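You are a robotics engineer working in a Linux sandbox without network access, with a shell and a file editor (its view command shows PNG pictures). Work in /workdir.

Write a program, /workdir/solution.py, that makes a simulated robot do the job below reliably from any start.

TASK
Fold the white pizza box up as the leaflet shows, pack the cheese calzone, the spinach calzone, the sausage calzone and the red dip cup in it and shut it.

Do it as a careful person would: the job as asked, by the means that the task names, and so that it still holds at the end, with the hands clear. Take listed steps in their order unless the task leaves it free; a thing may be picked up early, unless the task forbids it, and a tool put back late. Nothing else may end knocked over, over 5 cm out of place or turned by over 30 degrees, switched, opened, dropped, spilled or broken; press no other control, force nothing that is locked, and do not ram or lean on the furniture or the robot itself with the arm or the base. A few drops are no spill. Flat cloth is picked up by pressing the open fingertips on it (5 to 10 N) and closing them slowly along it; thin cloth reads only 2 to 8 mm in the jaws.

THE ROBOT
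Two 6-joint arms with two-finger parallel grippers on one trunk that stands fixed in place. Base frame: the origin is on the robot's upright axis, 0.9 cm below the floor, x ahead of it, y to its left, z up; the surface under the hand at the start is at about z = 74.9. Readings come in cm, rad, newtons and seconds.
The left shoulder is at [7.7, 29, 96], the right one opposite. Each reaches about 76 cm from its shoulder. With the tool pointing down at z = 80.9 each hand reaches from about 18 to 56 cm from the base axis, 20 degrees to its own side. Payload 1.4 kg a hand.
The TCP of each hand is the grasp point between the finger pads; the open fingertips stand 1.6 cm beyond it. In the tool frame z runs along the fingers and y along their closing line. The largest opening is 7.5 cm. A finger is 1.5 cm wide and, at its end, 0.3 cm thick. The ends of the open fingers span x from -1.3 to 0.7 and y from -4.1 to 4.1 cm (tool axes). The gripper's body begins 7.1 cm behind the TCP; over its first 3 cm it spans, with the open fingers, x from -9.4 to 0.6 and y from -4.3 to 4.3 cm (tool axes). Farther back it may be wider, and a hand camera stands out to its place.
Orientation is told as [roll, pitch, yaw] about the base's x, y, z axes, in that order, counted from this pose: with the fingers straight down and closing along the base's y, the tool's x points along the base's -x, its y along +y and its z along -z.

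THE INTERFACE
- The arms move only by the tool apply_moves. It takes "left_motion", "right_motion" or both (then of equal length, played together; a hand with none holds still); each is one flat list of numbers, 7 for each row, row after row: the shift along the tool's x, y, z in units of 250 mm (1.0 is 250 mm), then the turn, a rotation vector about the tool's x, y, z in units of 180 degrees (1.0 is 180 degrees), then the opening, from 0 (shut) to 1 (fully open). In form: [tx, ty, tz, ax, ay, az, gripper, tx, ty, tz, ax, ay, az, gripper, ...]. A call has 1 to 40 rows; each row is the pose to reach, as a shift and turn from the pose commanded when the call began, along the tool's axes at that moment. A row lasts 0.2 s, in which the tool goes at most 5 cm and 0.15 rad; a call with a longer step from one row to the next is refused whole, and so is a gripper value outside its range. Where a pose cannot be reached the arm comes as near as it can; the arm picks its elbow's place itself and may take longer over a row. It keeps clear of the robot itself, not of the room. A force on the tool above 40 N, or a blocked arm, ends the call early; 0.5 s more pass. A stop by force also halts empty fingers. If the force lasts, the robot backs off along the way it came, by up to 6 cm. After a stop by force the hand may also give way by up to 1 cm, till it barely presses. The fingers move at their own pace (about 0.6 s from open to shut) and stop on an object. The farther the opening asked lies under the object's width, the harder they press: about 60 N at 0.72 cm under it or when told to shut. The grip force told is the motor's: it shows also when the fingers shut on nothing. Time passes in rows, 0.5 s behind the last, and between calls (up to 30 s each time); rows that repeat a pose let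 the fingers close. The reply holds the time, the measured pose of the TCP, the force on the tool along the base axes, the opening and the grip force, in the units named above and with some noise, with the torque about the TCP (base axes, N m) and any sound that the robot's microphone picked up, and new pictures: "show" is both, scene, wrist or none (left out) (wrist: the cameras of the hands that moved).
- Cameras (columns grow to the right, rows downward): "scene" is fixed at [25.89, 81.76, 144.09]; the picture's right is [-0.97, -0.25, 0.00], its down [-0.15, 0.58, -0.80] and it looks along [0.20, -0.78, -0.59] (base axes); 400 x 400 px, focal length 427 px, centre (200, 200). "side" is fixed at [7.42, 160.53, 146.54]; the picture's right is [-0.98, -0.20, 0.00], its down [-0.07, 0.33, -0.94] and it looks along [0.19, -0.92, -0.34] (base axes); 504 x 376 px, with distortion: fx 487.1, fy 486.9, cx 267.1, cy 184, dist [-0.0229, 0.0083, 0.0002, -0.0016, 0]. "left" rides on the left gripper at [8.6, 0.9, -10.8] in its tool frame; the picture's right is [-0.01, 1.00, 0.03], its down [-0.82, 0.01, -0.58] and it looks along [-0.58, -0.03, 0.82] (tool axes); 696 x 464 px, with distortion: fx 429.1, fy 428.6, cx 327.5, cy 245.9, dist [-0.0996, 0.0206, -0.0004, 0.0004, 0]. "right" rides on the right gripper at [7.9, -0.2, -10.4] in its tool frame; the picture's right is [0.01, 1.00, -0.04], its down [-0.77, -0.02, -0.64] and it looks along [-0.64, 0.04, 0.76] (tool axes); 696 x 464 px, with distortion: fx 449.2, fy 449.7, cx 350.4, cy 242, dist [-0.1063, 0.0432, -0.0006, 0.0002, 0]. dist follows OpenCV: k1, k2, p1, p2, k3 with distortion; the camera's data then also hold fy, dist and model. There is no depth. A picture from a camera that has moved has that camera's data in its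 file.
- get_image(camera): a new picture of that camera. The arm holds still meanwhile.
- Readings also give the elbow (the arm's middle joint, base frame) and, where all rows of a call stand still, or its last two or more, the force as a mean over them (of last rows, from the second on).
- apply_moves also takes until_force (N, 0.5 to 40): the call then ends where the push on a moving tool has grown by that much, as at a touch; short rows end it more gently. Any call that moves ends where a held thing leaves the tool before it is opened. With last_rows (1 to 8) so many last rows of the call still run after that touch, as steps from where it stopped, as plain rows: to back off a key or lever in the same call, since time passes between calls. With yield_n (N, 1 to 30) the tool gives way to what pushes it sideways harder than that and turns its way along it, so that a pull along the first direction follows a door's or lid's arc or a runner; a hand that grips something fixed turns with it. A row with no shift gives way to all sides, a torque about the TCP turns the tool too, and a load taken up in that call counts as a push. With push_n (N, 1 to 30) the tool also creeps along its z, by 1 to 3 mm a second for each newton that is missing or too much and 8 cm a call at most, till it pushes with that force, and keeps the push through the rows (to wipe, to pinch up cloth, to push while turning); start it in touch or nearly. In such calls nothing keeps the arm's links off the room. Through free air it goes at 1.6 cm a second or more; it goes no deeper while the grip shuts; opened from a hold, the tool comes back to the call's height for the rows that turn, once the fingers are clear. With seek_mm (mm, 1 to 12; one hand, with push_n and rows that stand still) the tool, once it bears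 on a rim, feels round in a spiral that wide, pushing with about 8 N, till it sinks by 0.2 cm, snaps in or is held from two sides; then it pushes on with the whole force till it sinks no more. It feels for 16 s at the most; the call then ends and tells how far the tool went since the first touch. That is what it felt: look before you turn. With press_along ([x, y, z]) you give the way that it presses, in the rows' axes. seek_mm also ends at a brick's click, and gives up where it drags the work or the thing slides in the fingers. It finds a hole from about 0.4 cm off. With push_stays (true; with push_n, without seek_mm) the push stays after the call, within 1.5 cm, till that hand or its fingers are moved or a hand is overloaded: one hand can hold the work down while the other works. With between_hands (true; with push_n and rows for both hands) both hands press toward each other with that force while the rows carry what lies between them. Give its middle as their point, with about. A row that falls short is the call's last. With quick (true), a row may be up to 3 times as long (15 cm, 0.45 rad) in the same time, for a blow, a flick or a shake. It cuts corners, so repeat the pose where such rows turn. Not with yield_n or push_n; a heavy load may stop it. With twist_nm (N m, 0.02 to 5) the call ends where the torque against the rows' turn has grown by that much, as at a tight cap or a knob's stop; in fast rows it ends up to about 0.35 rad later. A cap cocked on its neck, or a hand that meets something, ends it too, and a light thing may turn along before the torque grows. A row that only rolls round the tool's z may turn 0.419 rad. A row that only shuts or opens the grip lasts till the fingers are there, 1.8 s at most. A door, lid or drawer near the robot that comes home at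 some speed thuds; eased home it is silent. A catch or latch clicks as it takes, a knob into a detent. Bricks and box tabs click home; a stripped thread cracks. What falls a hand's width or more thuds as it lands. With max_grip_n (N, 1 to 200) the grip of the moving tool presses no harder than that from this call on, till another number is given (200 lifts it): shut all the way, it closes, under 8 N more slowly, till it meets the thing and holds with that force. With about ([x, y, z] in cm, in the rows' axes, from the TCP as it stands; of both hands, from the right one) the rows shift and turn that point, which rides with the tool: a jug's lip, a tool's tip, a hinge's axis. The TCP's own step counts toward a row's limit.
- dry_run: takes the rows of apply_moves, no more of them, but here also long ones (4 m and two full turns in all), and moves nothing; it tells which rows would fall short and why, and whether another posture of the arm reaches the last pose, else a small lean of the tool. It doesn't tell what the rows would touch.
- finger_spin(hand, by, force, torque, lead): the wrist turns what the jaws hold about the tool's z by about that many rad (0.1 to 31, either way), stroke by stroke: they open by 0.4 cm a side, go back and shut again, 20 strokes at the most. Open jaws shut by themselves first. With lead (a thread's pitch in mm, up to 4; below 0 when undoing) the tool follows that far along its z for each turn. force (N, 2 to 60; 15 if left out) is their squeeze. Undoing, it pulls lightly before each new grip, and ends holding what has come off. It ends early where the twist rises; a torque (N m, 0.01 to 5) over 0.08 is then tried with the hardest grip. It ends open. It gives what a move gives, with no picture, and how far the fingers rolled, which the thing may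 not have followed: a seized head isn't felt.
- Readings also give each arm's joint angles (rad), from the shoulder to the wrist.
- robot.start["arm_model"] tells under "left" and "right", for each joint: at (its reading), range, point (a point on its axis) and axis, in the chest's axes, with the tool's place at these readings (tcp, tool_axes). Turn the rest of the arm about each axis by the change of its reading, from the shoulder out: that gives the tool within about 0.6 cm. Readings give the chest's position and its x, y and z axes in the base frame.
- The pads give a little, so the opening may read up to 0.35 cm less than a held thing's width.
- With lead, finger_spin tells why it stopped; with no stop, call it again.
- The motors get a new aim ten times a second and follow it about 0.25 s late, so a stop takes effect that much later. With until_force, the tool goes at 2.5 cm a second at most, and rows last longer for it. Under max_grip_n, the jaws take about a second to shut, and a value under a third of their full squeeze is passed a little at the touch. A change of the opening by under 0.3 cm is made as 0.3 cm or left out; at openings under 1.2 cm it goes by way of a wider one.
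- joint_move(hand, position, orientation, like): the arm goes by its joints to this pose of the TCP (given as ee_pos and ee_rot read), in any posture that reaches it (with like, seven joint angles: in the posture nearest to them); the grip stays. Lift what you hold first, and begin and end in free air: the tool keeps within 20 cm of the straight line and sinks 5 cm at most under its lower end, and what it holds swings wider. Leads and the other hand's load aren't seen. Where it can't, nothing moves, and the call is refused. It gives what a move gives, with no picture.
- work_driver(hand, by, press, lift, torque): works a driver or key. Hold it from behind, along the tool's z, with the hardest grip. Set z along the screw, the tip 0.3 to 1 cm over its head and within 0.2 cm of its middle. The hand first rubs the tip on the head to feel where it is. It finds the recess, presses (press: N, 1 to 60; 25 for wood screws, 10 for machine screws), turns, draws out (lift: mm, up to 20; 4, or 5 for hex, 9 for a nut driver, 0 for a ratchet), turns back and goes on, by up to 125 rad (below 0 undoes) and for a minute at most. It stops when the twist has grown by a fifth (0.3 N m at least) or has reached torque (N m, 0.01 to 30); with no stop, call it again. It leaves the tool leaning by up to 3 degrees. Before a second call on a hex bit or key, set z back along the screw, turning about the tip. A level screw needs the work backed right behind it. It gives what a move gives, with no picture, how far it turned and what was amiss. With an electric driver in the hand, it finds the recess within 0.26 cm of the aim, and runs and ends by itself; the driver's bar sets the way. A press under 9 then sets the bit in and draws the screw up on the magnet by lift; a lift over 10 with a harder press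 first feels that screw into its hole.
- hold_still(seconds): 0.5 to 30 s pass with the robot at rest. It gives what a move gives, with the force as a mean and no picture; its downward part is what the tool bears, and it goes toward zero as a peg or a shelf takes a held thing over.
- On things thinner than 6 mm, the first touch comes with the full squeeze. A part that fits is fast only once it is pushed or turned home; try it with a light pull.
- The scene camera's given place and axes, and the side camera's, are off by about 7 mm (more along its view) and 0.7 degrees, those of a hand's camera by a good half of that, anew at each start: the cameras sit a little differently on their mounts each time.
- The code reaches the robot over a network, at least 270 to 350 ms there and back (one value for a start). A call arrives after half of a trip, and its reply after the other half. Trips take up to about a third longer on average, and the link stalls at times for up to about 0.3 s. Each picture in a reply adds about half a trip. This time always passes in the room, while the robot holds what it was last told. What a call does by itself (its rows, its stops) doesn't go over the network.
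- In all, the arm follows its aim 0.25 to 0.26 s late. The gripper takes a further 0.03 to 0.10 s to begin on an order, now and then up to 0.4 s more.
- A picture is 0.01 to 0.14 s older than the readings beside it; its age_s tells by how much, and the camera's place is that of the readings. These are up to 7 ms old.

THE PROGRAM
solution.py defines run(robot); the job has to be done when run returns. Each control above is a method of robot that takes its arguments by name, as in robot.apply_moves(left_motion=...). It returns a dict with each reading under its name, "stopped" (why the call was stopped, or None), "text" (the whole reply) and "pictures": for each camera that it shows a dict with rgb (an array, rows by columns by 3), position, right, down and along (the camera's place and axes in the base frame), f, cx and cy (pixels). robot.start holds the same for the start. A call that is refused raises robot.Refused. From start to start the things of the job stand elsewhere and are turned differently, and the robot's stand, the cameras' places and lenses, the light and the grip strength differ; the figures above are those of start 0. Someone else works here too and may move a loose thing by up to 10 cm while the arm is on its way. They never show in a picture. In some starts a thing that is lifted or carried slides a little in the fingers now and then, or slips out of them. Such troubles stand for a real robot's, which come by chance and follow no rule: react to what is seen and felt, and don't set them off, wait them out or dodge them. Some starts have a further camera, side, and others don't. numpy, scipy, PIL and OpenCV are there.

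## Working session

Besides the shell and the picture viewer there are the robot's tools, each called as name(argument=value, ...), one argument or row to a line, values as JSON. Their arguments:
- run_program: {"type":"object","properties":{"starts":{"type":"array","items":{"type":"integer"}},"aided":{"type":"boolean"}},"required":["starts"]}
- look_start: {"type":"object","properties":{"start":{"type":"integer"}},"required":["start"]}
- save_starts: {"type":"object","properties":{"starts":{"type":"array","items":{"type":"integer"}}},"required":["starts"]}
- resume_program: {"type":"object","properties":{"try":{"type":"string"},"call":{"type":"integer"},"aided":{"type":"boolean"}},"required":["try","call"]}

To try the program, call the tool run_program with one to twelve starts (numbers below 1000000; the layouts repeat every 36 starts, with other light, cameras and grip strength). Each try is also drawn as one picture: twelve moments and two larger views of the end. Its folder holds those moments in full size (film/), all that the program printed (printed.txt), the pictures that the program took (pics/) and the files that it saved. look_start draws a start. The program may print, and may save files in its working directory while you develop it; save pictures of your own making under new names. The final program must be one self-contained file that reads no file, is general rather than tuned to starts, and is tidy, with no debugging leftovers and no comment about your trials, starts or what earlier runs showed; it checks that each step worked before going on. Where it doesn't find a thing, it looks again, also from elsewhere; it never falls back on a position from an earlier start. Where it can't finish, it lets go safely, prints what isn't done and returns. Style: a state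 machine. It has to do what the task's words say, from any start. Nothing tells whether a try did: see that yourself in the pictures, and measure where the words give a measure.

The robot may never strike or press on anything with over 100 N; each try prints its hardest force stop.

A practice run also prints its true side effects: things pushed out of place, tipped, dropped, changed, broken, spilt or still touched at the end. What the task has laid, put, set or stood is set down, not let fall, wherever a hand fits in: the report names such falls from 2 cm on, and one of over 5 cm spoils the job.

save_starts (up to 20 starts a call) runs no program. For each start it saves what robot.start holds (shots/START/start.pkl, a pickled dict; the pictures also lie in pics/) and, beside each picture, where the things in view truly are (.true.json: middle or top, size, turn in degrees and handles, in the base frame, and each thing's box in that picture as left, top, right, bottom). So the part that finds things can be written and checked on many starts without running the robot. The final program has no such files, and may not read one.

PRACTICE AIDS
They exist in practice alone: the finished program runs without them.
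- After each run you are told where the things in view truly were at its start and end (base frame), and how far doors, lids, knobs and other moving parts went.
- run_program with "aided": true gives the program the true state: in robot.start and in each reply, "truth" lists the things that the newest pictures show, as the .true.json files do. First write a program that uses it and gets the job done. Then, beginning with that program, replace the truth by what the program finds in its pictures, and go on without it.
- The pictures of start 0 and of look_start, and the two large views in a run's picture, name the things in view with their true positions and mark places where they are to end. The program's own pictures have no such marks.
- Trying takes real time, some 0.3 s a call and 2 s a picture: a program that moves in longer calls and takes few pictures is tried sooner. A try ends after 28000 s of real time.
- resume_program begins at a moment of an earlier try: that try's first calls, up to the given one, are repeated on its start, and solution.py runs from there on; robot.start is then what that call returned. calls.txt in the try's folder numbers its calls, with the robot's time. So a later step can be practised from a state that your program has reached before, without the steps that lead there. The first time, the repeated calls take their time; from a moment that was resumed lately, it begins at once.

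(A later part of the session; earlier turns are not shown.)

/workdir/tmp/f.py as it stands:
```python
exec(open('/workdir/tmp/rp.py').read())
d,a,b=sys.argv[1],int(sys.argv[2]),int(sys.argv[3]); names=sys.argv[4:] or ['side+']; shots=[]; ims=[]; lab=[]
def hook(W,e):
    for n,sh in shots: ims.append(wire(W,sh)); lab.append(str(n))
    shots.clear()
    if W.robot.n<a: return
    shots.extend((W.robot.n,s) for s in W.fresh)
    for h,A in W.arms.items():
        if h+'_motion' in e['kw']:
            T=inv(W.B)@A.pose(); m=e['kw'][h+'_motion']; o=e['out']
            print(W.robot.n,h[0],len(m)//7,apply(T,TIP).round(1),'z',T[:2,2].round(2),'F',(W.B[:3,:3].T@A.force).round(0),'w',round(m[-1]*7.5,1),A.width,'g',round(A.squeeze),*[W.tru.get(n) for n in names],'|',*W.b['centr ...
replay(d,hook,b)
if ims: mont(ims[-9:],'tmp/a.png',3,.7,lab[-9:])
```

```bash
cd /workdir && cat dev/ops5.py dev/tries.py
```

```text
def upright(fore, flip):
    """Tool orientation in a crease's frame: closing across the crease, leaning along it."""
    return aim((0, 0, 0), (0, np.tan(fore * DEG), -1), (0, flip, 0))[:3, :3]


def corner(R, y=0.0):
    return np.array([.6 if R[2, 0] < 0 else -.6, y, 1.55])


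def placed(R, place, y=0.0):
    return frame(R, place - R @ corner(R, y))


STANCES = [(t, rot(rz(a * DEG) @ Y * t * DEG) @ rz(s * DEG) @ DOWN)
           for t in (0, 15, 30, 42) for a in range(0, 360, 45 if t else 360) for s in range(0, 360, 45)]
SHUT = hand_spheres(0)[:2 * len(FINGER)]


def overhang(R, way):
    """How far the shut fingers stand out in this level direction beyond their tip."""
    P = SHUT[:, :3] @ R.T
    up, ahead = P[:, 2] - P[:, 2].min(), P @ way + SHUT[:, 3]
    return ahead[up < 4].max() - ahead[up < .4].max()


def touching(T, block, away, S=SHUT):
    """The tool pose moved away until its fingers just touch the block."""
    s = np.arange(-.5, 7, .05)
    hit = np.nonzero(Blocks([block]).gap(np.c_[apply(T, S[:, :3]), S[:, 3]] + s[:, None, None] * np.r_[away, 0]) < 0)[0]
    return shift(*away * (s[hit[-1]] if len(hit) else 0)) @ T


def ranked(W, options, width, skip=(), hands=SIDE, jump=2, margin=1):
    """(score, arm, index, spheres) for options [(cost, poses in the box frame)], the best first."""
    P = W.B @ np.array([o[1] for o in options]); cost = np.array([o[0] for o in options]); out = []
    blocks = Blocks(W.fixed() + [b for n, b in box_blocks(W.B, W.ang).items() if n not in skip])
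    for h in hands:
        A = W.arms[h]; Q, room = A.chain.ik(P); room = np.where(np.abs(np.diff(Q, axis=1)).max((1, 2), initial=0) < jump, room.min(1), -1)
        I = np.nonzero((room > .06) & (room / .35 > cost))[0]
        if not len(I): continue
        S = arm_spheres(A.chain, Q[I], width)[:, :, BULK].reshape(len(I), -1, 4)
        v = np.min([room[I] / .35, (blocks.gap(S) - margin) / 2, ((S[..., 2] - S[..., 3]).min(1) - W.table - .4) / 1.2], 0).clip(max=1) - cost[I]
        out += [(a, A, i, s) for a, i, s in zip(v, I, S) if a > 0]
    return sorted(out, key=lambda o: -o[0])


def pair(W, options, width, skip, spots, hands=SIDE, cost=lambda i, P: 0):
    """Best worker option together with a stance for the other hand on one of the spots."""
    holds = [(t * .004, [placed(R, np.r_[p, z]) for z in (CARD / 2, 6)]) for p in spots for t, R in STANCES]
    lists = {}; best = (0,)
    for v, A, i, S in ranked(W, options, width, skip, hands)[:120]:
        if v <= best[0] + .02: break
        if A.name not in lists:
            found = ranked(W, holds, 0, (), [A.other.name])
            lists[A.name] = [np.array([f[k] for f in found]) for k in (0, 2)] + [np.array([f[3][:BULK.sum()][22::2] for f in found])]
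        u, J, H = lists[A.name]; m = u > best[0]
        if not m.any(): continue
        t = np.minimum(np.minimum(v, u[m]), (gap_between(H[m], S) - 2.5) / 3) - cost(i, np.array([holds[j][1][0][:3, 3] for j in J[m]])); j = (t + .001 * np.minimum(gap_between(H[m], S[::5]), 20)).argmax()
        if min(v, t[j]) > best[0]: best = (min(v, t[j]), A, i, holds[J[m][j]][1][0])
    if not best[0]: raise Fault('no pair')
    return best


def away(W, A):
    if A.q[0] * SIDE[A.name] < 0.2: W.park(A)


def press(A, T, F, w=0):
    A.go(shift(0, 0, 3) @ T, w); A.line([shift(0, 0, 1) @ T, T, shift(0, 0, -.4) @ T], step=.8)
    A.accept(); A.send(A.aims([A.goal] * 3, (0, 0, -F)))


def lift_off(A, up=5):
    A.accept(); A.line([A.pose()] * 2 + [shift(0, 0, up) @ A.pose()])


def middle(name):
    """Where the middle of a panel lies along its crease."""
    o = PANELS[name][3]; y = apply(inv(crease(name)), np.c_[o, np.zeros(len(o))])[:, 1]
    return (y.min() + y.max()) / 2 + (1.5 * np.sign(y.sum()) if 'wing' in name else 0)


def pinched(name, fore, flip, u, w, x, t, z=CARD / 2):
    U = upright(fore, flip); R = rot((0, -t * DEG, 0)) @ U; spot = corner(R, -np.sign(U[0, 1]) * (w / 2 + .1))
    return frame(R, (x, u + middle(name), z) - R @ spot), spot


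def plan_pinch(W, name, roll=46, lean=3.0, hands=SIDE):
    C = crease(name, W.ang); D = depth_of(name) - (.28 if name == 'inner' else 0); w = 7.5; inside = w + .1 - D - .55
    keys = list(itertools.product(range(-40, 41, 10), (1, -1), (0, -2.5, 2.5) if name == 'inner' else (0, -3, 3, -6, 6) if 'side' in name else (0, -4, 4), (roll, roll - 10)))
    opts = [(abs(k[0]) * .005 + abs(k[2]) * .015 + (roll - k[3]) * .03, [C @ pinched(name, *k[:3], w, -inside, -lean, 6)[0]] + [C @ pinched(name, *k[:3], D, 0, t)[0] for t in (-lean, k[3] / 2, k[3])]) for k in keys]
    try: v, A, i, _ = ranked(W, opts, 6, family(name), hands)[0]
    except IndexError: raise Fault('no pinch')
    return v, A, keys[i]


def pinch(W, name, F=13, roll=46, lean=3.0, hands=SIDE):
    C = crease(name, W.ang); D = depth_of(name) - (.28 if name == 'inner' else 0); w = 7.5; inside = w + .1 - D - .55
    pose = lambda *a: pinched(name, *a)
    v, A, key = plan_pinch(W, name, roll, lean, hands); k, roll = key[:3], key[3]; away(W, A.other)
    A.go(W.B @ C @ pose(*k, 7.5, -2, -lean, 7)[0], 7.5, show='both'); W.study(); H = W.B @ C
    T, spot = pose(*k, w, -inside, -lean)
    A.line(H @ shift(0, 0, 2) @ T, width=w); A.settle(.2)
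    A.line([H @ shift(0, 0, 1) @ T, H @ T, H @ shift(0, 0, -.25) @ T], step=.8)
    A.accept(); A.send(A.aims([A.goal] * 2, (0, 0, -5), spot * [1, -.1, 1]))
    i0 = apply(inv(H) @ A.pose(), spot)
    A.send([A.cmd] * 8, np.linspace(7.5, D - .3, 9)[1:], loose=True); A.accept(); A.send(A.aims([A.goal] * 3, (0, 0, -F), spot * [1, .5, 1])); w1 = f'{A.width} g{A.squeeze:.0f} o{apply(inv(H) @ A.pose(), TIP)[0] + A.width / 2 - D:.1f}'
    spot = pose(*k, A.width, 0, 0)[1]; T0 = A.pose(); c = apply(T0, spot); ts = np.linspace(0, roll, 15)[1:]
    A.line([hinge(c, -H[:3, 1], t * DEG) @ T0 for t in ts], push=(0, 0, -F), spot=spot, width=[D - .3 - .32 * (t > 5) for t in ts], loose=True); peak = W.tru[name]; w2 = A.width
    A.accept(); A.line([shift(0, 0, 1.2) @ A.pose()] * 2, width=7.5)
    A.line([shift(0, 0, 3) @ A.pose(), H @ pose(*k, 7.5, -2, 0, 7)[0]], show='both'); W.box.loosen(.5, 1)
    if name == 'inner': W.box.doubt['rim'] = 4
    W.measure(name, 0, 35)
    W.say(f'pinch {name} {A.name[0]} {key} {v:.1f} i{i0.round(1)} w{w1} {w2} peak {peak} {W.ang[name]:.0f}', only=[name])
    return W.ang[name] > 8


def panel_at(name, a):
    """Frame, in its crease's frame, of the panel that is pushed when this fold has got to a degrees."""
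    if name != 'front': return bent(a)
    front = np.interp(a, (60, 85, 160), (0, 10, 88))
    return bent(front) @ shift(5.31, 0, 0) @ bent(a - front)


def reach_of(name):
    return 5.9 if name in ('front', 'rim') else depth_of(name)


def hooked(name, C, key, a, out=0.0, depth=1.7):
    """Pose (box frame) of the open hand whose outer finger bears on the panel at this angle, and that finger's tip."""
    fore, flip, u, r0, r1 = key; D = reach_of(name); roll = np.interp(a, (30, 100), (r0, r1))
    U = upright(fore, flip); R = bent(roll)[:3, :3] @ U; spot = corner(R, np.sign(U[0, 1]) * 3.75)
    if a < 90 + roll:
        p = apply(panel_at(name, a), (D, 0, -CARD / 2)); p = p - bent(roll)[:3, 2] * min(depth, p[2])
    else:
        p = apply(panel_at(name, a), (D - depth, 0, -CARD / 2 - .15 * np.sin((a - 90 - roll) * DEG)))
    return C @ frame(R, p + (out, u + middle(name), 0) - R @ spot), spot


def hold_spots(name):
    return [(x, y) for x in (-6, 0, 6) for y in ((18, 22, 26, 30, 34) if PANELS[name][0] == 'lid' else (4, 8, 18) if name == 'rim' else (-8, -4, 0, 4, 8))]


def slope(W, name):
    return W.ang['rim'] + .89 * W.ang['inner'] if name == 'rim' else W.ang[name]


def plan_sweep(W, name, top, hands=SIDE):
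    a0 = slope(W, name); C = crease(name, W.ang)
    keys = [(f, s, u, *r) for f in range(-40, 41, 10) for s in (1, -1) for u in ((0, -2.5, 2.5) if name == 'rim' else (0, -3, 3, -6, 6)) for r in ((-20, -20), (-10, -10), (-3, -5), (-3, 15), (-10, 0)) if r[1] < 0 or top < 155]
    opts = [(abs(k[0]) * .005 + abs(k[2]) * .02 + .1 * (k[3] > -5), [shift(0, 0, z) @ hooked(name, C, k, a, o)[0] for a, o, z in ((a0, 1.2, 5), (a0, 1.2, 0), (90, 0, 0), (top, 0, 0), (80, 3.5, 6))]) for k in keys]
    v, A, i, Th = pair(W, opts, 7.5, family(name), hold_spots(name), hands, lambda i, P: .04 * np.abs(apply(inv(C), P)[:, 1] - middle(name) - keys[i][2]))
    return v, A, keys[i], Th


def swing(W, A, name, start, end, pose, push, lead=20):
    """Pushes a panel round its crease, each step from where the hand has truly got to."""
    H = W.B @ crease(name, W.ang); grid = np.arange(start, end + 8, 1.0); log = ''
    track = np.array([apply(inv(H) @ W.B @ p[0], p[1]) * (1, 0, 1) for p in map(pose, grid)]); a, extra, bias = start, 0.0, np.zeros(3)
    while a < end - 5 and extra < 7:
        aims = []; A.accept(); to = min(a + lead, end + 4); steps = [pose(x) for x in np.linspace(a, to, 4)[1:]]
        for T, spot, *_ in steps:
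            aims += A.aims(A.chain.ik(A.reading(shift(*H[:3, :3] @ bias) @ W.B @ T)[None])[0], push(a + 5) + extra * (H @ bent(a))[:3, 2], spot)
        A.send(aims, [s[2] for s in steps] if _ else None, hold=0, loose=True)
        if _: spot = spot * [1, A.width / max(_[0], .1), 1]
        off = track - apply(inv(H) @ A.pose(), spot) * (1, 0, 1); i = np.linalg.norm(off, axis=1).argmin(); a = grid[i]; d = np.linalg.norm(off[i])
        if name == 'front' and a > 40: bias = np.clip(bias * .9 + .5 * off[i], -.8, .8)
        extra = max(0, extra + np.clip((to - a - 6) / 8, -1, 1.5)); log += f' {a:.0f}' + (f'/{d:.1f}' if d > .5 else '') + ':' + ','.join(f'{W.tru[n]:.0f}' for n in (family('front') + ['front ear+', 'front ear-'] if name in ('front', 'rim') else (name, PANELS[name][0]) if 'ear' in name else [name]))
    return log + f' x{extra:.1f}'


def sweep(W, name, top, hold=5, hands=SIDE):
    v, A, k, Th = plan_sweep(W, name, top, hands); C = crease(name, W.ang); out = []; D = reach_of(name)
    away(W, A); press(A.other, W.B @ Th, 19); W.box.loosen(.3, .5)
    A.go(shift(0, 0, 6) @ W.B @ hooked(name, C, k, slope(W, name), 1.2)[0], 7.5, show='wrist'); W.study()
    for _ in range(3):
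        a0 = slope(W, name); low = D * np.sin(a0 * DEG) < 2.6; d = D * np.sin(a0 * DEG) if low else 1.9; H = W.B @ C
        pose = lambda a: hooked(name, C, k, a, 0, np.interp(a, (90, 125), (d, 1.9))); spot = pose(0)[1]
        T = W.B @ hooked(name, C, k, a0, 1.2, d)[0]; A.line(shift(0, 0, d + 2) @ T); A.settle(.5)
        if low: A.line(shift(0, 0, -.6) @ T, step=.8); A.accept(); A.send(A.aims([A.goal] * 2, (0, 0, -4), spot)); A.accept()
        else: A.line(T, step=.8); A.settle(.3)
        A.line(W.B @ pose(a0)[0], step=.4, push=-5 * H[:3, 0] - 1 * low * Z, spot=spot)
        out.append(swing(W, A, name, a0, top, pose, lambda a: (H @ bent(a))[:3, 2] * (1 + .02 * a) * (name != 'rim') - H[:3, 0] * np.interp(a, (20, 70), (5, 2) if name == 'rim' else (4, 0)))); W.call('hold_still', seconds=hold)
        A.accept(); A.line([shift(*H[:3, 0] * 1.5 + 4 * Z) @ A.pose(), shift(*H[:3, 0] * 3.5 + 6 * Z) @ W.B @ pose(80)[0]], step=1, show='wrist', loose=True); W.box.loosen(.5, 1)
        if name == 'rim': W.box.doubt.update(front=3)
        out.append(f'rest {W.measure(name, 0, 115):.0f};')
        if slope(W, name) > top * .35: break
    if name != 'rim': lift_off(A.other, 7); W.box.loosen(.2, .5)
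    W.say(f'sweep {name} {A.name[0]} {k} {Th[:2, 3].round()} {v:.1f} ' + ' '.join(map(str, out)))
    return A


def straddled(key, a, front, r, lean, gap=None, out=0.0):
    """Pose (box frame), leading tip and opening of the hand that rolls the inner wall in while it backs the front wall."""
    fore, flip, u = key; U = upright(fore, flip); R = bent(-lean)[:3, :3] @ U; rim = np.interp(a, (20, 70, 215, 270), (0, 10, 25, 80))
    P = bent(front) @ shift(5.31, 0, 0) @ bent(rim) @ shift(.68, 0, 0) @ bent(a - front - rim); p = apply(P, (r, 0, -.3))
    if a < 95 - lean:
        p = apply(P, (5.27, 0, -.3)); d = bent(95 - lean)[:3, 0]; p = p - d * min(5.27 - r, p[2] / d[2])
    w = 0 if gap is None else np.clip((5.31 * np.cos(front * DEG) + gap - p[0]) / np.cos(lean * DEG), 1.3, 7.5); spot = corner(R, -np.sign(U[0, 1]) * (w / 2 + .1))
    return crease('front') @ frame(R, p + (out, u, 0) - R @ spot), spot, w


def carried(k, a, out=0):
    return straddled(k, a, np.interp(a, (50, 90, 158), (0, 14, 80)), 3.3, np.interp(a, (90, 175), (35, 22)), np.interp(a, (110, 150), (0, 1.5)) if a > 110 else None, out)


def rolled(k, a):
    return straddled(k, a, np.interp(a, (160, 200, 260), (85, 82, 86)), np.interp(a, (155, 200, 235, 260), (2.9, 3.1, 3.3, 3.2)), np.interp(a, (160, 200, 240), (35, 15, 0)), .1)


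HEEL = np.array([-9.0, 0, -7.1])


def heeled(k, tilt):
    return crease('front') @ placed(upright(tilt * k[1], k[1]), np.array([-.34, k[2], 2.6]))


def touched(W, A, level, force):
    """Learns the fingers' true length from a touch at a known height."""
    S = hand_spheres(A.width)[:2 * len(FINGER)]; low = (apply(A.pose(), S[:, :3])[:, 2] - S[:, 3]).min() + .03 * force - level
    A.offset = A.offset @ shift(0, 0, .6 * np.clip(low, -.7, .7)); return low


def roll_in(W):
    keys = [(f * s, s, u * s) for f in range(-30, 11, 10) for s in (1, -1) for u in (3.5, 5)]; a0 = W.ang['inner']
    opts = [(abs(k[0]) * .005 + abs(k[2]) * .02, [shift(0, 0, z) @ carried(k, a, o)[0] for a, o, z in ((a0, 1.5, 5), (a0, 1.5, 0), (100, 0, 0))] + [rolled(k, a)[0] for a in (155, 268)] + [heeled(k, 31)]) for k in keys]
    v, A, i, Th = pair(W, opts, 4, PANELS, hold_spots('rim'), SIDE, lambda i, P: .04 * np.abs(P[:, 0])); k = keys[i]
    away(W, A); press(A.other, W.B @ Th, 19); W.box.loosen(.3, .5)
    A.go(W.B @ opts[i][1][0], 0, show='wrist'); W.study(); H = W.B @ crease('front'); T, spot, _ = carried(k, a0, 1.5); T = shift(0, 0, -apply(T, spot)[2]) @ W.B @ T
    A.line(shift(0, 0, 2) @ T); A.settle(.5); A.line(shift(0, 0, -.6) @ T, step=.8); A.accept(); A.send(A.aims([A.goal] * 2, (0, 0, -4), spot)); A.accept(); dz = touched(W, A, W.table, 4)
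    A.line(shift(*-1.7 * H[:3, 0]) @ A.pose(), step=.4, push=-5 * H[:3, 0] - Z, spot=spot)
    say = lambda t: W.say(t, A, only=family('front') + ['side+', 'side-', 'front ear+', 'front ear-'])
    push = lambda a: (H @ bent(a))[:3, 2] * 1.5 * (a > 70) - H[:3, 0] * np.interp(a, (20, 70), (4, 0))
    say(f'roll {k} {v:.1f} dz{dz:.1f}' + swing(W, A, 'rim', a0, 88, lambda a: straddled(k, a, 0, 4.1, np.interp(a, (22, 50), (35, 5))), push))
    A.accept(); A.line([shift(*H[:3, 0] * 1.5 + Z) @ A.pose(), shift(0, 0, 5) @ W.B @ carried(k, 45, 3)[0]], show='wrist'); a0 = W.measure('inner', 10, 70)
    A.line(W.B @ carried(k, a0, 2.6)[0]); A.settle(.3); say(f'low {a0:.0f}'); A.line(W.B @ carried(k, a0)[0])
    say(swing(W, A, 'front', a0, 180, lambda a: carried(k, a), lambda a: np.interp(a, (160, 170), (1.5, 5)) * (H @ bent(np.interp(a, (78, 155, 170), (40, 105, 180))))[:3, 2]))
    for steps, F in (([(186, 85, r, 20, g) for r, g in zip(np.linspace(3.0, 3.0, 5), np.linspace(1.7, .1, 5))], 4), ([(a, 85, 2.9, l, .1) for a, l in ((178, 24), (170, 28), (162, 32), (155, 35))], 0)):
        P = [straddled(k, *s) for s in steps]; A.accept()
        A.line([W.B @ p[0] for p in P], 9, 1, -F * Z, P[0][1], width=[p[2] for p in P], loose=True, show='both'); say('step')
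    W.dump()
    say(swing(W, A, 'front', 160, 258, lambda a: rolled(k, a), lambda a: -Z * np.interp(a, (215, 250), (7, 3)), 20)); W.snap(A.name); W.dump()
    A.accept(); A.line([W.B @ heeled(k, k[0] * k[1])] * 3, width=1.25, loose=True); say('shut')
    A.line([W.B @ heeled(k, t) for t in np.linspace(k[0] * k[1], 29, 8)], turn=.07, loose=True); say('tilted'); W.dump()
    for F in (8, 15, 22):
        A.accept(); A.line([A.pose()] * 3, push=-F * Z, spot=HEEL, loose=True); say(f'push {F} {A.squeeze}')
    A.jaws(0, 6, loose=True, max_grip_n=15, show='both'); say(f'sq {A.squeeze}')
    A.accept(); A.line([A.pose()] * 3, loose=True); A.jaws(4, loose=True, max_grip_n=200); say('open'); lift_off(A, 8); W.snap(A.name); say('up')


def plan_ear(W, name, top, hands=SIDE):
    a0 = W.ang[name]; C = crease(name, W.ang); u = middle(name); D = depth_of(name)
    first, last = C[:3, 2], (C @ bent(top))[:3, 2]
    keys = [(t, R) for t, R in STANCES if overhang(R, last) < 1.5 and overhang(R, first) < 2.2]
    tips = [apply(C @ bent(a), (D - 1.7, u, -o)) + (0, 0, z) for a, o, z in ((a0, 2.5, 5), (a0, 2.5, -1), (45, .5, -1), (90, .5, 0), (top, .5, 0), (70, .5, 5))]
    opts = [(t * .004 + .2 * overhang(R, last) + .03 * sum(overhang(R, (C @ bent(a))[:3, 2]) for a in (0, 50, 100)), [placed(R, p - first * overhang(R, first) * (k < 2)) for k, p in enumerate(tips)]) for t, R in keys]
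    on = [(x, y) for x in (-6, 0, 6) for y in (-8, 0, 8, 18, 26) if np.hypot(*((x, y) - tips[4][:2])) > 7]
    v, A, i, Th = pair(W, opts, 0, family(PANELS[name][0]), on, hands)
    return v, A, keys[i], Th


def ear(W, name, top, hold=5, hands=SIDE):
    v, A, (t, R), Th = plan_ear(W, name, top, hands); a0 = W.ang[name]; ang = dict(W.ang); C = crease(name, ang)
    def pose(a, out=0):
        P = C @ bent(a); T = touching(placed(R, apply(P, (depth_of(name) - np.interp(a, (40, 100), (1.3, 1.9)), middle(name), 0)) - (0, 0, np.interp(a, (40, 100), (1.5, .5)))), box_blocks(np.eye(4), {**ang, name: a})[name], -P[:3, 2])
        return shift(*-P[:3, 2] * out) @ T, TIP
    away(W, A); press(A.other, W.B @ Th, 19); W.box.loosen(.3, .5); side = PANELS[name][0]; T = pose(a0, 1.3)[0]
    A.go(W.B @ shift(*C[:3, 1] * np.sign(C[2, 1]) * 5) @ T, 0, show='wrist'); W.study(); A.line(W.B @ T, step=1); A.settle(.2)
    out = [swing(W, A, name, a0 - 10, top, pose, lambda a: (W.B @ C @ bent(a))[:3, 2] * .007 * max(a, 0), 28), f'side {W.tru[side]}']
    W.call('hold_still', seconds=hold); A.accept(); back = [W.B @ pose(a)[0] for a in np.linspace(top, top * .55 - 15, 7)]; A.line(back)
    A.line(shift(0, 0, 6) @ back[-1], show='wrist'); W.box.loosen(.3, 1); W.box.doubt[side] = 4; W.measure(name, 0, 115); lift_off(A.other, 7); W.box.loosen(.2, .5)
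    W.say(f'ear {name} {A.name[0]} {t} {v:.1f} ' + ' '.join(out))


def gripped(W, name, fore, flip, u):
    U = upright(fore, flip)
    return crease(name, W.ang) @ placed(U, np.array([-.34 * (name == 'front'), u + middle(name), depth_of(name) - 2.8]))


def move_box(W, Bt):
    walls = [n for n in ('side+', 'side-') if W.ang[n] > 55] + ['front'] * int(W.ang['inner'] > 80); M = inv(W.B) @ Bt
    keys = list(itertools.product(walls, range(-40, 41, 10), (1, -1), (0, -3, 3)))
    opts = [(abs(k[1]) * .005 + abs(k[3]) * .02, [shift(0, 0, z) @ between(np.eye(4), M, t) @ gripped(W, *k) for t, z in ((0, 6), (0, 0), (.5, 0), (1, 0), (1, 6))]) for k in keys]
    v, A, i, _ = ranked(W, opts, 4, PANELS)[0]; T = gripped(W, *keys[i]); W.park(A.other)
    A.go(W.B @ shift(0, 0, 6) @ T, 5, show='wrist'); W.study(); A.line(W.B @ T, step=1); A.settle(.4); A.jaws(0); w = A.width
    A.line([shift(0, 0, .7) @ between(W.B, Bt, t) @ T for t in np.linspace(0, 1, 6)] + [Bt @ T], step=1, turn=.04)
    W.box.B = Bt; W.box.loosen(1.5, 4); A.jaws(4); A.line(shift(0, 0, 7) @ A.pose(), show='both'); W.study()
    W.say(f'move {A.name[0]} {keys[i]} {v:.1f} w{w} {W.B[:2, 3].round(1)}')
def tries(W, f, *a, **k):
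    for _ in range(3):
        try:
            if f(W, *a, **k): return
        except Fault as e:
            print(str(e)[:100])
            if str(e).startswith('no'): raise
            for A in W.arms.values(): lift_off(A)
```

```bash
cd /workdir && for f in pack0 e10 e13 e14 e15 e16 e17 e18 e19 e20 e21; do echo "#### $f"; cat dev/$f.py; done; for f in tools/*.py; do echo "#### $f"; wc -l $f; done; cat tools/lg.py tools/util.py tools/mock.py
```

```text
#### pack0
SPOTS = [(-3.1, -5.0, 0), (5.1, -3.1, 90), (3.1, 5.5, 180), (-5.1, 3.3, 270)]


def _grasps():
    out, H = [], hand_spheres(7.5)
    for f, d, t, s, u in itertools.product((0, 180), (0, -12, 12, -24, 24), range(-45, 41, 5), (0, -5, 5), (0, -1.5, 1.5)):
        R = rz((f + d) * DEG) @ rot(X * s * DEG) @ rot(Y * t * DEG) @ DOWN
        low = H[:, :3] @ R[2] - H[:, 3]; tip = low[H[:, 2] > 0].min()
        if low[H[:, 2] < -2.5].min() > tip + .4:
            T = frame(R, (u, 0, 0) - R @ (0, 0, .9)); T[2, 3] = .3 - tip
            out.append((abs(d) * .012 + abs(t) * .004 + abs(s) * .03 + abs(u) * .1, T, (f, d, t, s, u)))
    return out


GRASPS = _grasps()


def pack(W, name, spots, relayed=False):
    W.things.pop(name, 0); T = shift(*W.B[:3, 3] - W.b['centre']) @ W.tthings[name][0]; T[2, 3] = W.table + CARD * relayed; I = inv(W.B) @ T; cup = 'cup' in name
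    G = [(c, frame(rz(a * DEG)) @ T, k) for c, T, k in GRASPS for a in (range(0, 180, 30) if cup else [0]) if not cup or k[1] == k[4] == 0]
    found = []
    for h in SIDE:
        picks = ranked(W, [(c, [I @ T, shift(0, 0, 8) @ I @ T]) for c, T, _ in G], 7.5, (), [h])[:40]
        keys = [(v, i, s, a) for v, A, i, _ in picks for s in spots for a in range(0, 360, 45 if cup else 180)]
        opts = [((1 - v) / 2 + .2 * (a == 180), [shift(*s[:2], CARD / 2 + z) @ frame(rz((s[2] + a) * DEG)) @ G[i][1] for z in (8, 0)]) for v, i, s, a in keys]
        if opts: found += [(r, keys, opts) for r in ranked(W, opts, 6, (), [h], margin=-1)[:1]]
    (v, A, i, _), keys, opts = sorted(found, key=lambda f: -f[0][0])[0]; T = G[keys[i][1]][1]; P = [W.B @ p for p in [I @ T, shift(0, 0, 8) @ I @ T] + opts[i][1]]; W.park(A.other); spots.remove(keys[i][2])
    A.go(P[1], 7.5, show='wrist'); A.line(shift(0, 0, 3) @ P[0]); A.settle(.3); A.line(P[0], step=.8); A.settle(.25)
    A.jaws(0, 8, max_grip_n=4, show='wrist'); log = f'w{A.width} g{A.squeeze} z{apply(A.pose(), TIP)[2] - W.table:.1f}'
    A.line(P[1], step=1); A.go(P[2], show='wrist'); A.settle(.4); log += f' w{A.width}'
    A.line(P[3], step=.8); A.settle(.3); A.jaws(min(7.5, A.width + 1.0), max_grip_n=200); A.line(P[2], show='wrist')
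    if MOCK: W.tthings[name] = (P[3] @ inv(T), *W.tthings[name][1:])
    W.say(f'pack {name} {A.name[0]} {G[keys[i][1]][2]} {keys[i][2:]} {v:.1f} {log} {apply(inv(W.B), W.tthings[name][0][:3, 3]).round(1)}', only=[])


def wing_grip(k, a):
    s, y, flip, t0, t1 = k; name = 'wing' + s
    p = apply(unfold({'back': a, name: 92})[name], (12.1 * (1 if s == '+' else -1), y, 0))
    return aim(p, (0, np.tan(np.interp(a, (0, 50), (t0, t1)) * DEG), -1), (0, flip, 0), np.array([0, 0, .8]))


def raise_lid(W):
    keys = list(itertools.product('+-', (29, 26), (1, -1), (-20, 0), (0, 10, 20)))
    opts = [((32 - k[1]) * .02 + (k[3] + 45 - k[4] + 20) * .005, [shift(0, 0, 5) @ wing_grip(k, 0)] + [wing_grip(k, a) for a in (0, 22, 50)]) for k in keys]
    v, A, i, _ = next(r for r in ranked(W, opts, 3, PANELS, ['right']) if gap_between(r[3], r[1].other.spheres()) > 1); k = keys[i]; log = ''
    A.go(W.B @ opts[i][1][0], 3.5, show='wrist'); W.study(); A.line(W.B @ wing_grip(k, 0), step=1); A.settle(.3); A.jaws(0, 6, max_grip_n=6); log += f'w{A.width} g{A.squeeze}'
    for a, b in ((0, 22), (22, 50), (50, 30)):
        A.line([W.B @ wing_grip(k, x) for x in np.linspace(a, b, 10)[1:]], step=2.5, show='scene'); log += f" {W.tru['back']},{W.tru['lid']}"
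    A.jaws(3.5, max_grip_n=200); A.line(A.pose() @ shift(0, 0, -6), show='both'); W.box.doubt['lid'] = 4; W.measure('back', 0, 30)
    W.say(f'raise {A.name[0]} {k} {v:.1f} {log}', only=family('back') + ['back ear+', 'back ear-'])


def lid_pose(k, a, out=0):
    fore, flip, u, r1 = k; lean = np.interp(a, (100, 180), (40, 15)); R = bent(-lean)[:3, :3] @ upright(fore, flip); back = min(.66 * a, 90)
    P = bent(back) @ shift(5.3, 0, 0) @ bent(a - back); r = np.interp(a, (70, 110), (15.8, r1)); p = apply(P, (r, 0, -.3))
    if a < 95 - lean:
        p = apply(P, (20.3, 0, -.3)); d = bent(95 - lean)[:3, 0]; p = p - d * min(20.3 - r, p[2] / d[2])
    return crease('back') @ placed(R, p + (out, u, 0)), corner(R)


def shut(W):
    a0 = W.ang['back']; keys = list(itertools.product(range(-30, 31, 10), (1, -1), (-5, 0, 5), (13, 10)))
    opts = [(abs(k[0]) * .004 + abs(k[2]) * .02 + (17.3 - k[3]) * .02, [shift(0, 0, 5) @ lid_pose(k, a0, 4)[0]] + [lid_pose(k, a, o)[0] for a, o in ((a0, 4), (60, 0), (100, 0), (140, 0), (180, 0))]) for k in keys]
    v, A, i, _ = ranked(W, opts, 0, PANELS, ['right'])[0]; k = keys[i]; log = ''
    A.go(W.B @ opts[i][1][0], 0, show='wrist'); W.study(); A.line([W.B @ lid_pose(k, a0, o)[0] for o in (4, 0)])
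    marks = (a0, 60, 90, 120, 140, 155, 165, 170, 175, 180, 183)
    for a, b in zip(marks, marks[1:]):
        if a == 140:
            H = A.other; H.jaws(4); H.line([shift(0, 0, 3) @ H.pose(), shift(*-12 * W.B[:3, 1] + 3 * Z) @ H.pose()], show='both'); W.dump()
        A.line([W.B @ lid_pose(k, x)[0] for x in np.linspace(a, b, 6)[1:]], step=2.5, show='scene'); log += f' {b}:' + ','.join(f'{W.tru[n]:.0f}' for n in family('back') + ['back ear+'])
    W.say(f'shut {A.name[0]} {k} {v:.1f} {log}', A, only=[]); lift_off(A, 8); W.ang.update(back=90, lid=90); W.park(A, show='both'); W.call('hold_still', seconds=10); W.snap('scene'); W.say('end')
#### e10
def calibrate(W):
    first = [s for s in W.fresh if s.camera in SIDE]
    for A in W.arms.values(): W.park(A)
    W.find_box(shift(41, 7, 74.3), 26, 180, first)
    for A in W.arms.values():
        away(W, A.other); shots = [s for s in first if s.camera == A.name]
        for h, spins in ((15, (0, 180)), (11, (90, 270)), (12, (45, 135, 225, 315))):
            opts = [(t * .01 + abs(y - 3) * .01, [placed(rot(Y * -t * DEG) @ rz(s * DEG) @ DOWN, np.array([0, y, h]))]) for t in (0, 15) for s in spins for y in (-8, 12, 20)]
            for _, _, i, _ in ranked(W, opts, 7.5, (), [A.name])[:1]:
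                A.go(W.B @ opts[i][1][0], 7.5, show='wrist'); W.study(); shots += W.fresh
        A.offset = tool_offset(shots)


def main(robot):
    W = Dev(robot); W.things = W.tthings
    W.things['leaflet'] = (frame(rz(.15), [80, 8, 75]), (-12, -22, 0), (12, 22, 27))
    calibrate(W)
    for name in ('side+', 'side-'):
        for _ in range(3):
            try:
                if pinch(W, name): break
            except Fault as e:
                print(str(e)[:100])
                for A in W.arms.values(): lift_off(A)
        sweep(W, name, 145)
    W.dump()
    for name in ('front ear+', 'front ear-', 'back ear+', 'back ear-'):
        ear(W, name, 148)
    W.dump()
#### e13
def main(robot):
    W = Dev(robot); W.load()
    move_box(W, frame(rz(177 * DEG), (40, 15, W.B[2, 3])))
    for name in ('side+', 'side-'): sweep(W, name, 166, 1)
    tries(W, pinch, 'inner')
    W.dump()
    for name in ('front ear+', 'front ear-', 'back ear+', 'back ear-'):
        ear(W, name, 138, 1)
    W.dump()
    roll_in(W)
    W.dump()
#### e14
def main(robot):
    W = Dev(robot); W.load()
    roll_in(W)
    W.dump()
#### e15
def main(robot):
    W = Dev(robot); W.load(); A = W.arms['left']; H = W.B @ crease('front'); out = H[:3, 0]; along = H[:3, 1]
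    say = lambda t: W.say(t + f' {apply(inv(W.B) @ A.pose(), HEEL).round(1)}', A, only=family('front') + ['side+'])
    A.accept(); A.jaws(0, 6, loose=True, max_grip_n=6); say(f'sq {A.squeeze}')
    A.accept(); A.line([A.pose()] * 3, push=-24 * Z, spot=HEEL, loose=True); say('press')
    for d in (2, -2, -2, 2):
        A.accept(); A.line([shift(*along * d) @ A.pose()], step=.3, push=-24 * Z + 5 * d * along, spot=HEEL, loose=True); say(f'slide {d}')
    A.accept(); A.line([A.pose()] * 3, loose=True); A.jaws(5, loose=True, show='both', max_grip_n=200); say('open'); lift_off(A, 8); W.snap(A.name); say('up'); W.dump()
#### e16
def main(robot):
    W = Dev(robot); W.load(); lift_off(W.arms['right'], 8)
    W.ang.update({'front': 89.5, 'rim': 86, 'inner': 94, 'side+': 89, 'side-': 89, 'front ear+': 90, 'front ear-': 90}); W.box.loosen(1, 2); W.study([W.snap('left'), W.snap('right')])
    for name, top in (('wing+', 168), ('wing-', 168), ('flap', 155)):
        tries(W, pinch, name); sweep(W, name, top, 1); W.dump()
#### e17
def main(robot):
    W = Dev(robot); W.load(); W.things = dict(W.things); spots = list(SPOTS)
    for name in ('red dip cup', 'sausage calzone', 'cheese calzone', 'spinach calzone'):
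        try: pack(W, name, spots)
        except IndexError: pack(W, name, [(0, y, a) for y in (22, 26) for a in (0, 45, 90, 135)]); pack(W, name, spots, True)
    W.dump(); raise_lid(W); W.dump(); shut(W)
#### e18
def main(robot):
    W = Dev(robot); W.load(); Bt = frame(rz(178 * DEG), (40, 7, W.B[2, 3])); M = inv(W.B) @ Bt
    keys = list(itertools.product(['front'], range(-40, 41, 10), (1, -1), (0, -3, 3)))
    opts = [(abs(k[1]) * .005 + abs(k[3]) * .02, [shift(0, 0, z + .6) @ between(np.eye(4), M, t) @ gripped(W, *k) for t, z in ((0, 6), (0, 0), (.5, 0), (1, 0), (1, 6))]) for k in keys]
    v, A, i, _ = ranked(W, opts, 4, PANELS, ['left'])[0]; T = opts[i][1][1]
    A.go(W.B @ shift(0, 0, 6) @ T, 4, show='wrist'); W.study(); A.line(W.B @ T, step=1); A.settle(.4); A.jaws(0, 6, max_grip_n=20); w = A.width
    A.line([between(W.B, Bt, t) @ T for t in np.linspace(0, 1, 6)], step=1, turn=.04, show='both')
    W.box.B = Bt; W.box.loosen(1.5, 4); W.study(); W.say(f'held {keys[i]} {w} {W.B[:2, 3].round(1)}', A)
    raise_lid(W); W.dump(); shut(W)
#### e19
def main(robot):
    W = Dev(robot); W.load(); W.things = dict(W.things); spots = list(SPOTS)
    for name in ('red dip cup', 'sausage calzone', 'cheese calzone'):
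        try: pack(W, name, spots)
        except IndexError: pack(W, name, [(0, y, a) for y in (22, 26) for a in (0, 45, 90, 135)]); pack(W, name, spots, True)
    W.dump(); W.park(W.arms['right']); Bt = frame(rz(178 * DEG), (40, 7, W.B[2, 3])); M = inv(W.B) @ Bt
    keys = list(itertools.product(['front'], range(-40, 41, 10), (1, -1), (0, -3, 3)))
    opts = [(abs(k[1]) * .005 + abs(k[3]) * .02, [shift(0, 0, z + .6) @ between(np.eye(4), M, t) @ gripped(W, *k) for t, z in ((0, 6), (0, 0), (.5, 0), (1, 0), (1, 6))]) for k in keys]
    v, A, i, _ = ranked(W, opts, 4, PANELS, ['left'])[0]; T = opts[i][1][1]
    A.go(W.B @ shift(0, 0, 6) @ T, 4, show='wrist'); W.study(); A.line(W.B @ T, step=1); A.settle(.4); A.jaws(0, 6, max_grip_n=20); w = A.width
    A.line([between(W.B, Bt, t) @ T for t in np.linspace(0, 1, 6)], step=1, turn=.04, show='both')
    W.box.B = Bt; W.box.loosen(1.5, 4); W.study(); W.say(f'held {keys[i]} {w} {W.B[:2, 3].round(1)}', A)
    raise_lid(W); W.dump(); shut(W)
#### e20
def main(robot):
    W = Dev(robot); W.load(); A = W.arms['right']; H = A.other; k = (10, -1, 0, 12)
    say = lambda t, *a: W.say(t, *a, only=family('back') + ['inner', 'front'])
    k = (20, -1, 0, 12)
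    A.line([W.B @ lid_pose(k, x)[0] for x in np.linspace(140, 167, 6)[1:]], show='scene'); say('down', A)
    keys = list(itertools.product(range(-30, 31, 10), (1, -1)))
    pose = lambda k, y: crease('front') @ placed(bent(-40)[:3, :3] @ upright(*k), np.array([y, 0, 6.4]))
    _, _, i, _ = ranked(W, [(abs(k[0]) * .005, [pose(k, 3), pose(k, -1.5)]) for k in keys], 0, PANELS, ['left'])[0]
    W.ang.update(back=90, lid=76)
    H.go(W.B @ pose(keys[i], 3), 0, show='both'); H.settle(.3); A.accept(); A.send(A.aims([A.goal] * 2, (0, 0, -3)))
    for y in (-.2,): H.line(W.B @ pose(keys[i], y), step=.5, show='both'); say(f'tuck {y}', H)
    A.line(W.B @ lid_pose(k, 174)[0], step=.4, push=(0, 0, -3), show='both'); say('in', A)
    H.line(W.B @ pose(keys[i], 3), show='both'); say('off'); W.dump()
    for a in (177, 180, 183):
        A.accept(); A.line(W.B @ lid_pose(k, a)[0], step=.4, push=(0, 0, -4), show='both'); say(f'lid {a}', A)
    A.accept(); A.send(A.aims([A.goal] * 3, (0, 0, -15)), show='scene'); say('press', A)
    A.accept(); A.line([W.B @ lid_pose(k, a)[0] for a in (180, 170, 150, 130)], show='both'); say('up'); W.call('hold_still', seconds=20); W.snap('scene'); W.snap('left'); say('end')
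#### e21
def views(arm, point, distance):
    sight = unit(arm.mount[:3, :3] @ (0, -0.22, 1))
    spot = arm.mount[:3, 3] + distance * sight
    return [(np.arccos(-R[2] @ sight) * .6, frame(R, point - R @ spot)) for _, R in STANCES]


def main(robot):
    W = Dev(robot)
    first = [s for s in W.fresh if s.camera in SIDE]
    for s in first: W.arms[s.camera].mount = s.mount
    for A in W.arms.values(): W.park(A)
    W.find_box(shift(41, 7, 74.3), 26, 180, first)
    for A in W.arms.values():
        shots = [s for s in first if s.camera == A.name]
        for h, spins in ((15, (0, 180)), (11, (90, 270)), (12, (45, 135, 225, 315))):
            opts = [(t * .01 + abs(y - 3) * .01, [placed(rot(Y * -t * DEG) @ rz(s * DEG) @ DOWN, np.array([0, y, h]))]) for t in (0, 15) for s in spins for y in (-8, 12, 20)]
            for _, _, i, _ in ranked(W, opts, 7.5, (), [A.name])[:1]:
                A.go(W.B @ opts[i][1][0], 7.5, show='wrist'); W.study(); shots += W.fresh
        W.things['leaflet'] = (np.eye(4), (50, -50, 0), (100, 50, W.table + 27))
        for x, y, d in ((32, 12, 45), (66, 4, 55), (58, 42, 48), (36, 52, 45)):
            opts = [(c, [inv(W.B) @ T]) for c, T in views(A, np.array([x, y * SIDE[A.name], W.table]), d)]
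            v, _, i, _ = ranked(W, opts, 7.5, (), [A.name])[0]
            A.go(W.B @ opts[i][1][0], 7.5, show='wrist'); W.study(); shots += W.fresh
            if MOCK: print(round(v, 2), round(opts[i][0] / .6 / DEG), A.pose()[:3, 3].round(), A.q.round(1))
        A.offset = tool_offset(shots); print(A.name[0], None if A.offset is None else A.offset[:3, 3].round(1), end=' ')
        if A.offset is None: A.offset = np.eye(4)
        del W.things['leaflet']; W.park(A)
    W.dump()
    W.things = dict(W.tthings); s = -np.sign(W.B[0, 0]); tag = '+' if s > 0 else '-'
    W.things['leaflet'] = (W.B, (-40 * s - 20, -30, 0), (-40 * s + 20, 50, 27))
    for name in ('side' + tag, 'inner', 'wing' + tag, 'flap'):
        try: pinch(W, name)
        except Fault as e:
            print(name, str(e)[:80])
            if 'no ' not in str(e):
                for A in W.arms.values(): lift_off(A)
#### tools/lg.py
12 tools/lg.py
#### tools/mock.py
53 tools/mock.py
#### tools/mont.py
16 tools/mont.py
#### tools/util.py
35 tools/util.py
"""python3 tools/lg.py RUN a b [thing or part ...]"""
import pickle,glob,sys,numpy as np
d=glob.glob(f'/workdir/runs/{sys.argv[1]}*')[0]; L=pickle.load(open(d+'/log.pkl','rb'))
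for e in L[1:]:
    if not int(sys.argv[2])<=e['n']<=int(sys.argv[3]): continue
    o=e['out']; T={t['name'].replace('white pizza box ',''):t for t in o.get('truth',[])}
    def f(n0):
        n=n0.strip('@')
        t=T.get(n) or next((v for k,v in T.items() if n in k),None)
        return '-' if not t else (f"{t['now']}@{t['centre'][1:]}" if '@' in n0 else t['now']) if 'now' in t else f"{t['centre']}/{t['yaw']:.0f}/{t.get('tilt')}"
    for h in [k[:-7] for k in e['kw'] if 'motion' in k]:
        print(e['n'],h[0],len(e['kw'][h+'_motion'])//7,np.round(o[h+'_ee_pos'],1),np.round(o[h+'_contact_force']),o[h+'_grip_width'],*map(f,sys.argv[4:]),(o['stopped'] or '')[:50])
import json,glob,pickle,numpy as np,cv2
np.set_printoptions(precision=3,suppress=True,linewidth=200)
def truth(i):
    T={}
    for f in glob.glob(f'/workdir/shots/{i}/pics/*.true.json'):
        for t in json.load(open(f))['things']: T[t['name']]=t
    return T
def start(i): return pickle.load(open(f'/workdir/shots/{i}/start.pkl','rb'))
def loadpic(f):
    c=json.load(open(f[:-4]+'.json'))
    for k in ('position','right','down','along','dist'):
        if k in c: c[k]=np.array(c[k],float)
    c['rgb']=cv2.imread(f)[:,:,::-1].copy()
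    return c
def proj(c,P):
    P=np.asarray(P,float)-c['position']
    z=P@c['along']; x=P@c['right']/z; y=P@c['down']/z
    if 'dist' in c:
        k1,k2,p1,p2,k3=c['dist']; r=x*x+y*y; s=1+k1*r+k2*r*r+k3*r**3
        x,y=x*s+2*p1*x*y+p2*(r+2*x*x),y*s+p1*(r+2*y*y)+2*p2*x*y
    return np.stack([c['f']*x+c['cx'],c.get('fy',c['f'])*y+c['cy']],-1)
def Rz(a): return np.array([[np.cos(a),-np.sin(a),0],[np.sin(a),np.cos(a),0],[0,0,1]])
def rect(c,centre,yaw,s=20,xr=(-20,20),yr=(-26,45)):
    X,Y=np.meshgrid(np.arange(xr[0],xr[1],1/s),np.arange(yr[0],yr[1],1/s),indexing='ij')
    P=np.stack([X,Y,0*X],-1)@Rz(yaw).T+centre
    uv=proj(c,P).astype(np.float32)
    return cv2.remap(c['rgb'][:,:,::-1].copy(),uv[...,0]-0.5,uv[...,1]-0.5,cv2.INTER_CUBIC)
def loadlog(d):
    L=pickle.load(open(d+'/log.pkl','rb'))
    for e in L:
        for p in e['out']['pictures'].values():
            p['rgb']=cv2.imdecode(p.pop('png'),1)[:,:,::-1].copy()
    return L
def lastrun(k=1):
    return sorted(glob.glob('/workdir/runs/*'),key=lambda s:int(s.split('/')[-1].split('_')[0]))[-k]
"""Kinematic stand-in for smoke tests: python3 tools/mock.py START"""
import sys; sys.path.insert(0,'/workdir/tools')
from util import *
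import os
os.chdir('/workdir/tmp')
G={}; exec(compile(open('/workdir/solution.py').read(),'solution.py','exec'),G)
frame,rot,inv,pose_of,rpy_of=[G[k] for k in 'frame rot inv pose_of rpy_of'.split()]
G['MOCK']=True
def _find(W,*a,**k):
    if W.B[0,3]==0: W.box.B=frame(G['rz'](np.radians(W.b['yaw'])),W.b['centre'])
def _measure(W,name,lo,hi,shots=None): W.ang[name]=(lo+hi)/2+5; return W.ang[name]
G['Cell'].find_box=_find; G['Cell'].study=lambda *a:True; G['Cell'].measure=_measure; G['tool_offset']=lambda s:np.eye(4)
_a=G['Arm'].aims; G['Arm'].aims=lambda s,Q,push=(0,0,0),spot=None:_a(s,Q)
_l=G['Dev'].load
def _load(W):
    _l(W)
    for A in W.arms.values(): A.restart()
G['Dev'].load=_load
class Mock:
    class Refused(Exception): pass
    def __init__(s,i):
        if ':' in i:
            import glob; r,n=i.split(':'); s.start=dict([e for e in loadlog(glob.glob(f'/workdir/runs/{r}*')[0]) if e['n']==int(n)][-1]['out']); o=start(18); s.start['pictures']=o['pictures']; s.start['arm_model']=o['arm_model']
        else: o=s.start=start(int(i)); s.start['truth']=list(truth(int(i)).values())
        s.T={h:pose_of(s.start[h+'_ee_pos'],s.start[h+'_ee_rot']) for h in('left','right')}; s.w={h:7.5 for h in s.T}
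        s.M={}
        for h in s.T:
            p=s.start['pictures'][h]; s.M[h]=inv(pose_of(o[h+'_ee_pos'],o[h+'_ee_rot']))@frame(np.array([p['right'],p['down'],p['along']]).T,p['position'])
        s.ch={h:G['Chain'](h,s.start['arm_model'][h]) for h in s.T}; s.q={h:s.ch[h].ik(s.T[h])[0] for h in s.T}; s.cmd=dict(s.T); s.t=0
    def reply(s,cams=()):
        o=dict(stopped=None,text='',truth=s.start['truth'],pictures={},clock=s.t)
        for h,T in s.T.items():
            o.update({h+'_ee_pos':T[:3,3].tolist(),h+'_ee_rot':rpy_of(T).tolist(),h+'_grip_width':s.w[h],h+'_gripper_force':10.,h+'_contact_force':[0,0,0]})
        for c in cams:
            p=dict(s.start['pictures'][c])
            if c in s.T: C=s.T[c]@s.M[c]; p.update(position=C[:3,3],right=C[:3,0],down=C[:3,1],along=C[:3,2])
            o['pictures'][c]=p
        return o
    def apply_moves(s,show='none',**kw):
        hs=[h for h in s.T if h+'_motion' in kw]
        for h in hs:
            R=np.array(kw[h+'_motion']).reshape(-1,7); assert len(R)<=40 and 0<=R[:,6].min() and R[:,6].max()<=1, R[:,6]; last=np.eye(4)
            for r in R:
                D=frame(rot(r[3:6]*np.pi),r[:3]*25); d,a=G['apart'](D,last); last=D
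                if d>5.001 or a>.1501: raise s.Refused('step')
                q=s.ch[h].ik(s.cmd[h]@D)[0]; dead=G['Arm'].DEAD+.00055*np.abs(s.ch[h].jacobian(q)[2]); q=q+G['Arm'].SAG; s.q[h]=np.clip(s.q[h],q-dead,q+dead)
            s.cmd[h]=s.cmd[h]@D; s.T[h]=s.ch[h].fk(s.q[h]); s.w[h]=R[-1,6]*7.5
        s.t+=len(R)*.2+.9
        return s.reply(hs*(show in('wrist','both'))+['scene']*(show in('scene','both')))
    def get_image(s,camera): return s.reply([camera])
    def hold_still(s,seconds): return s.reply()
if __name__=='__main__':
    for i in sys.argv[1:]: G['run'](Mock(i))
```

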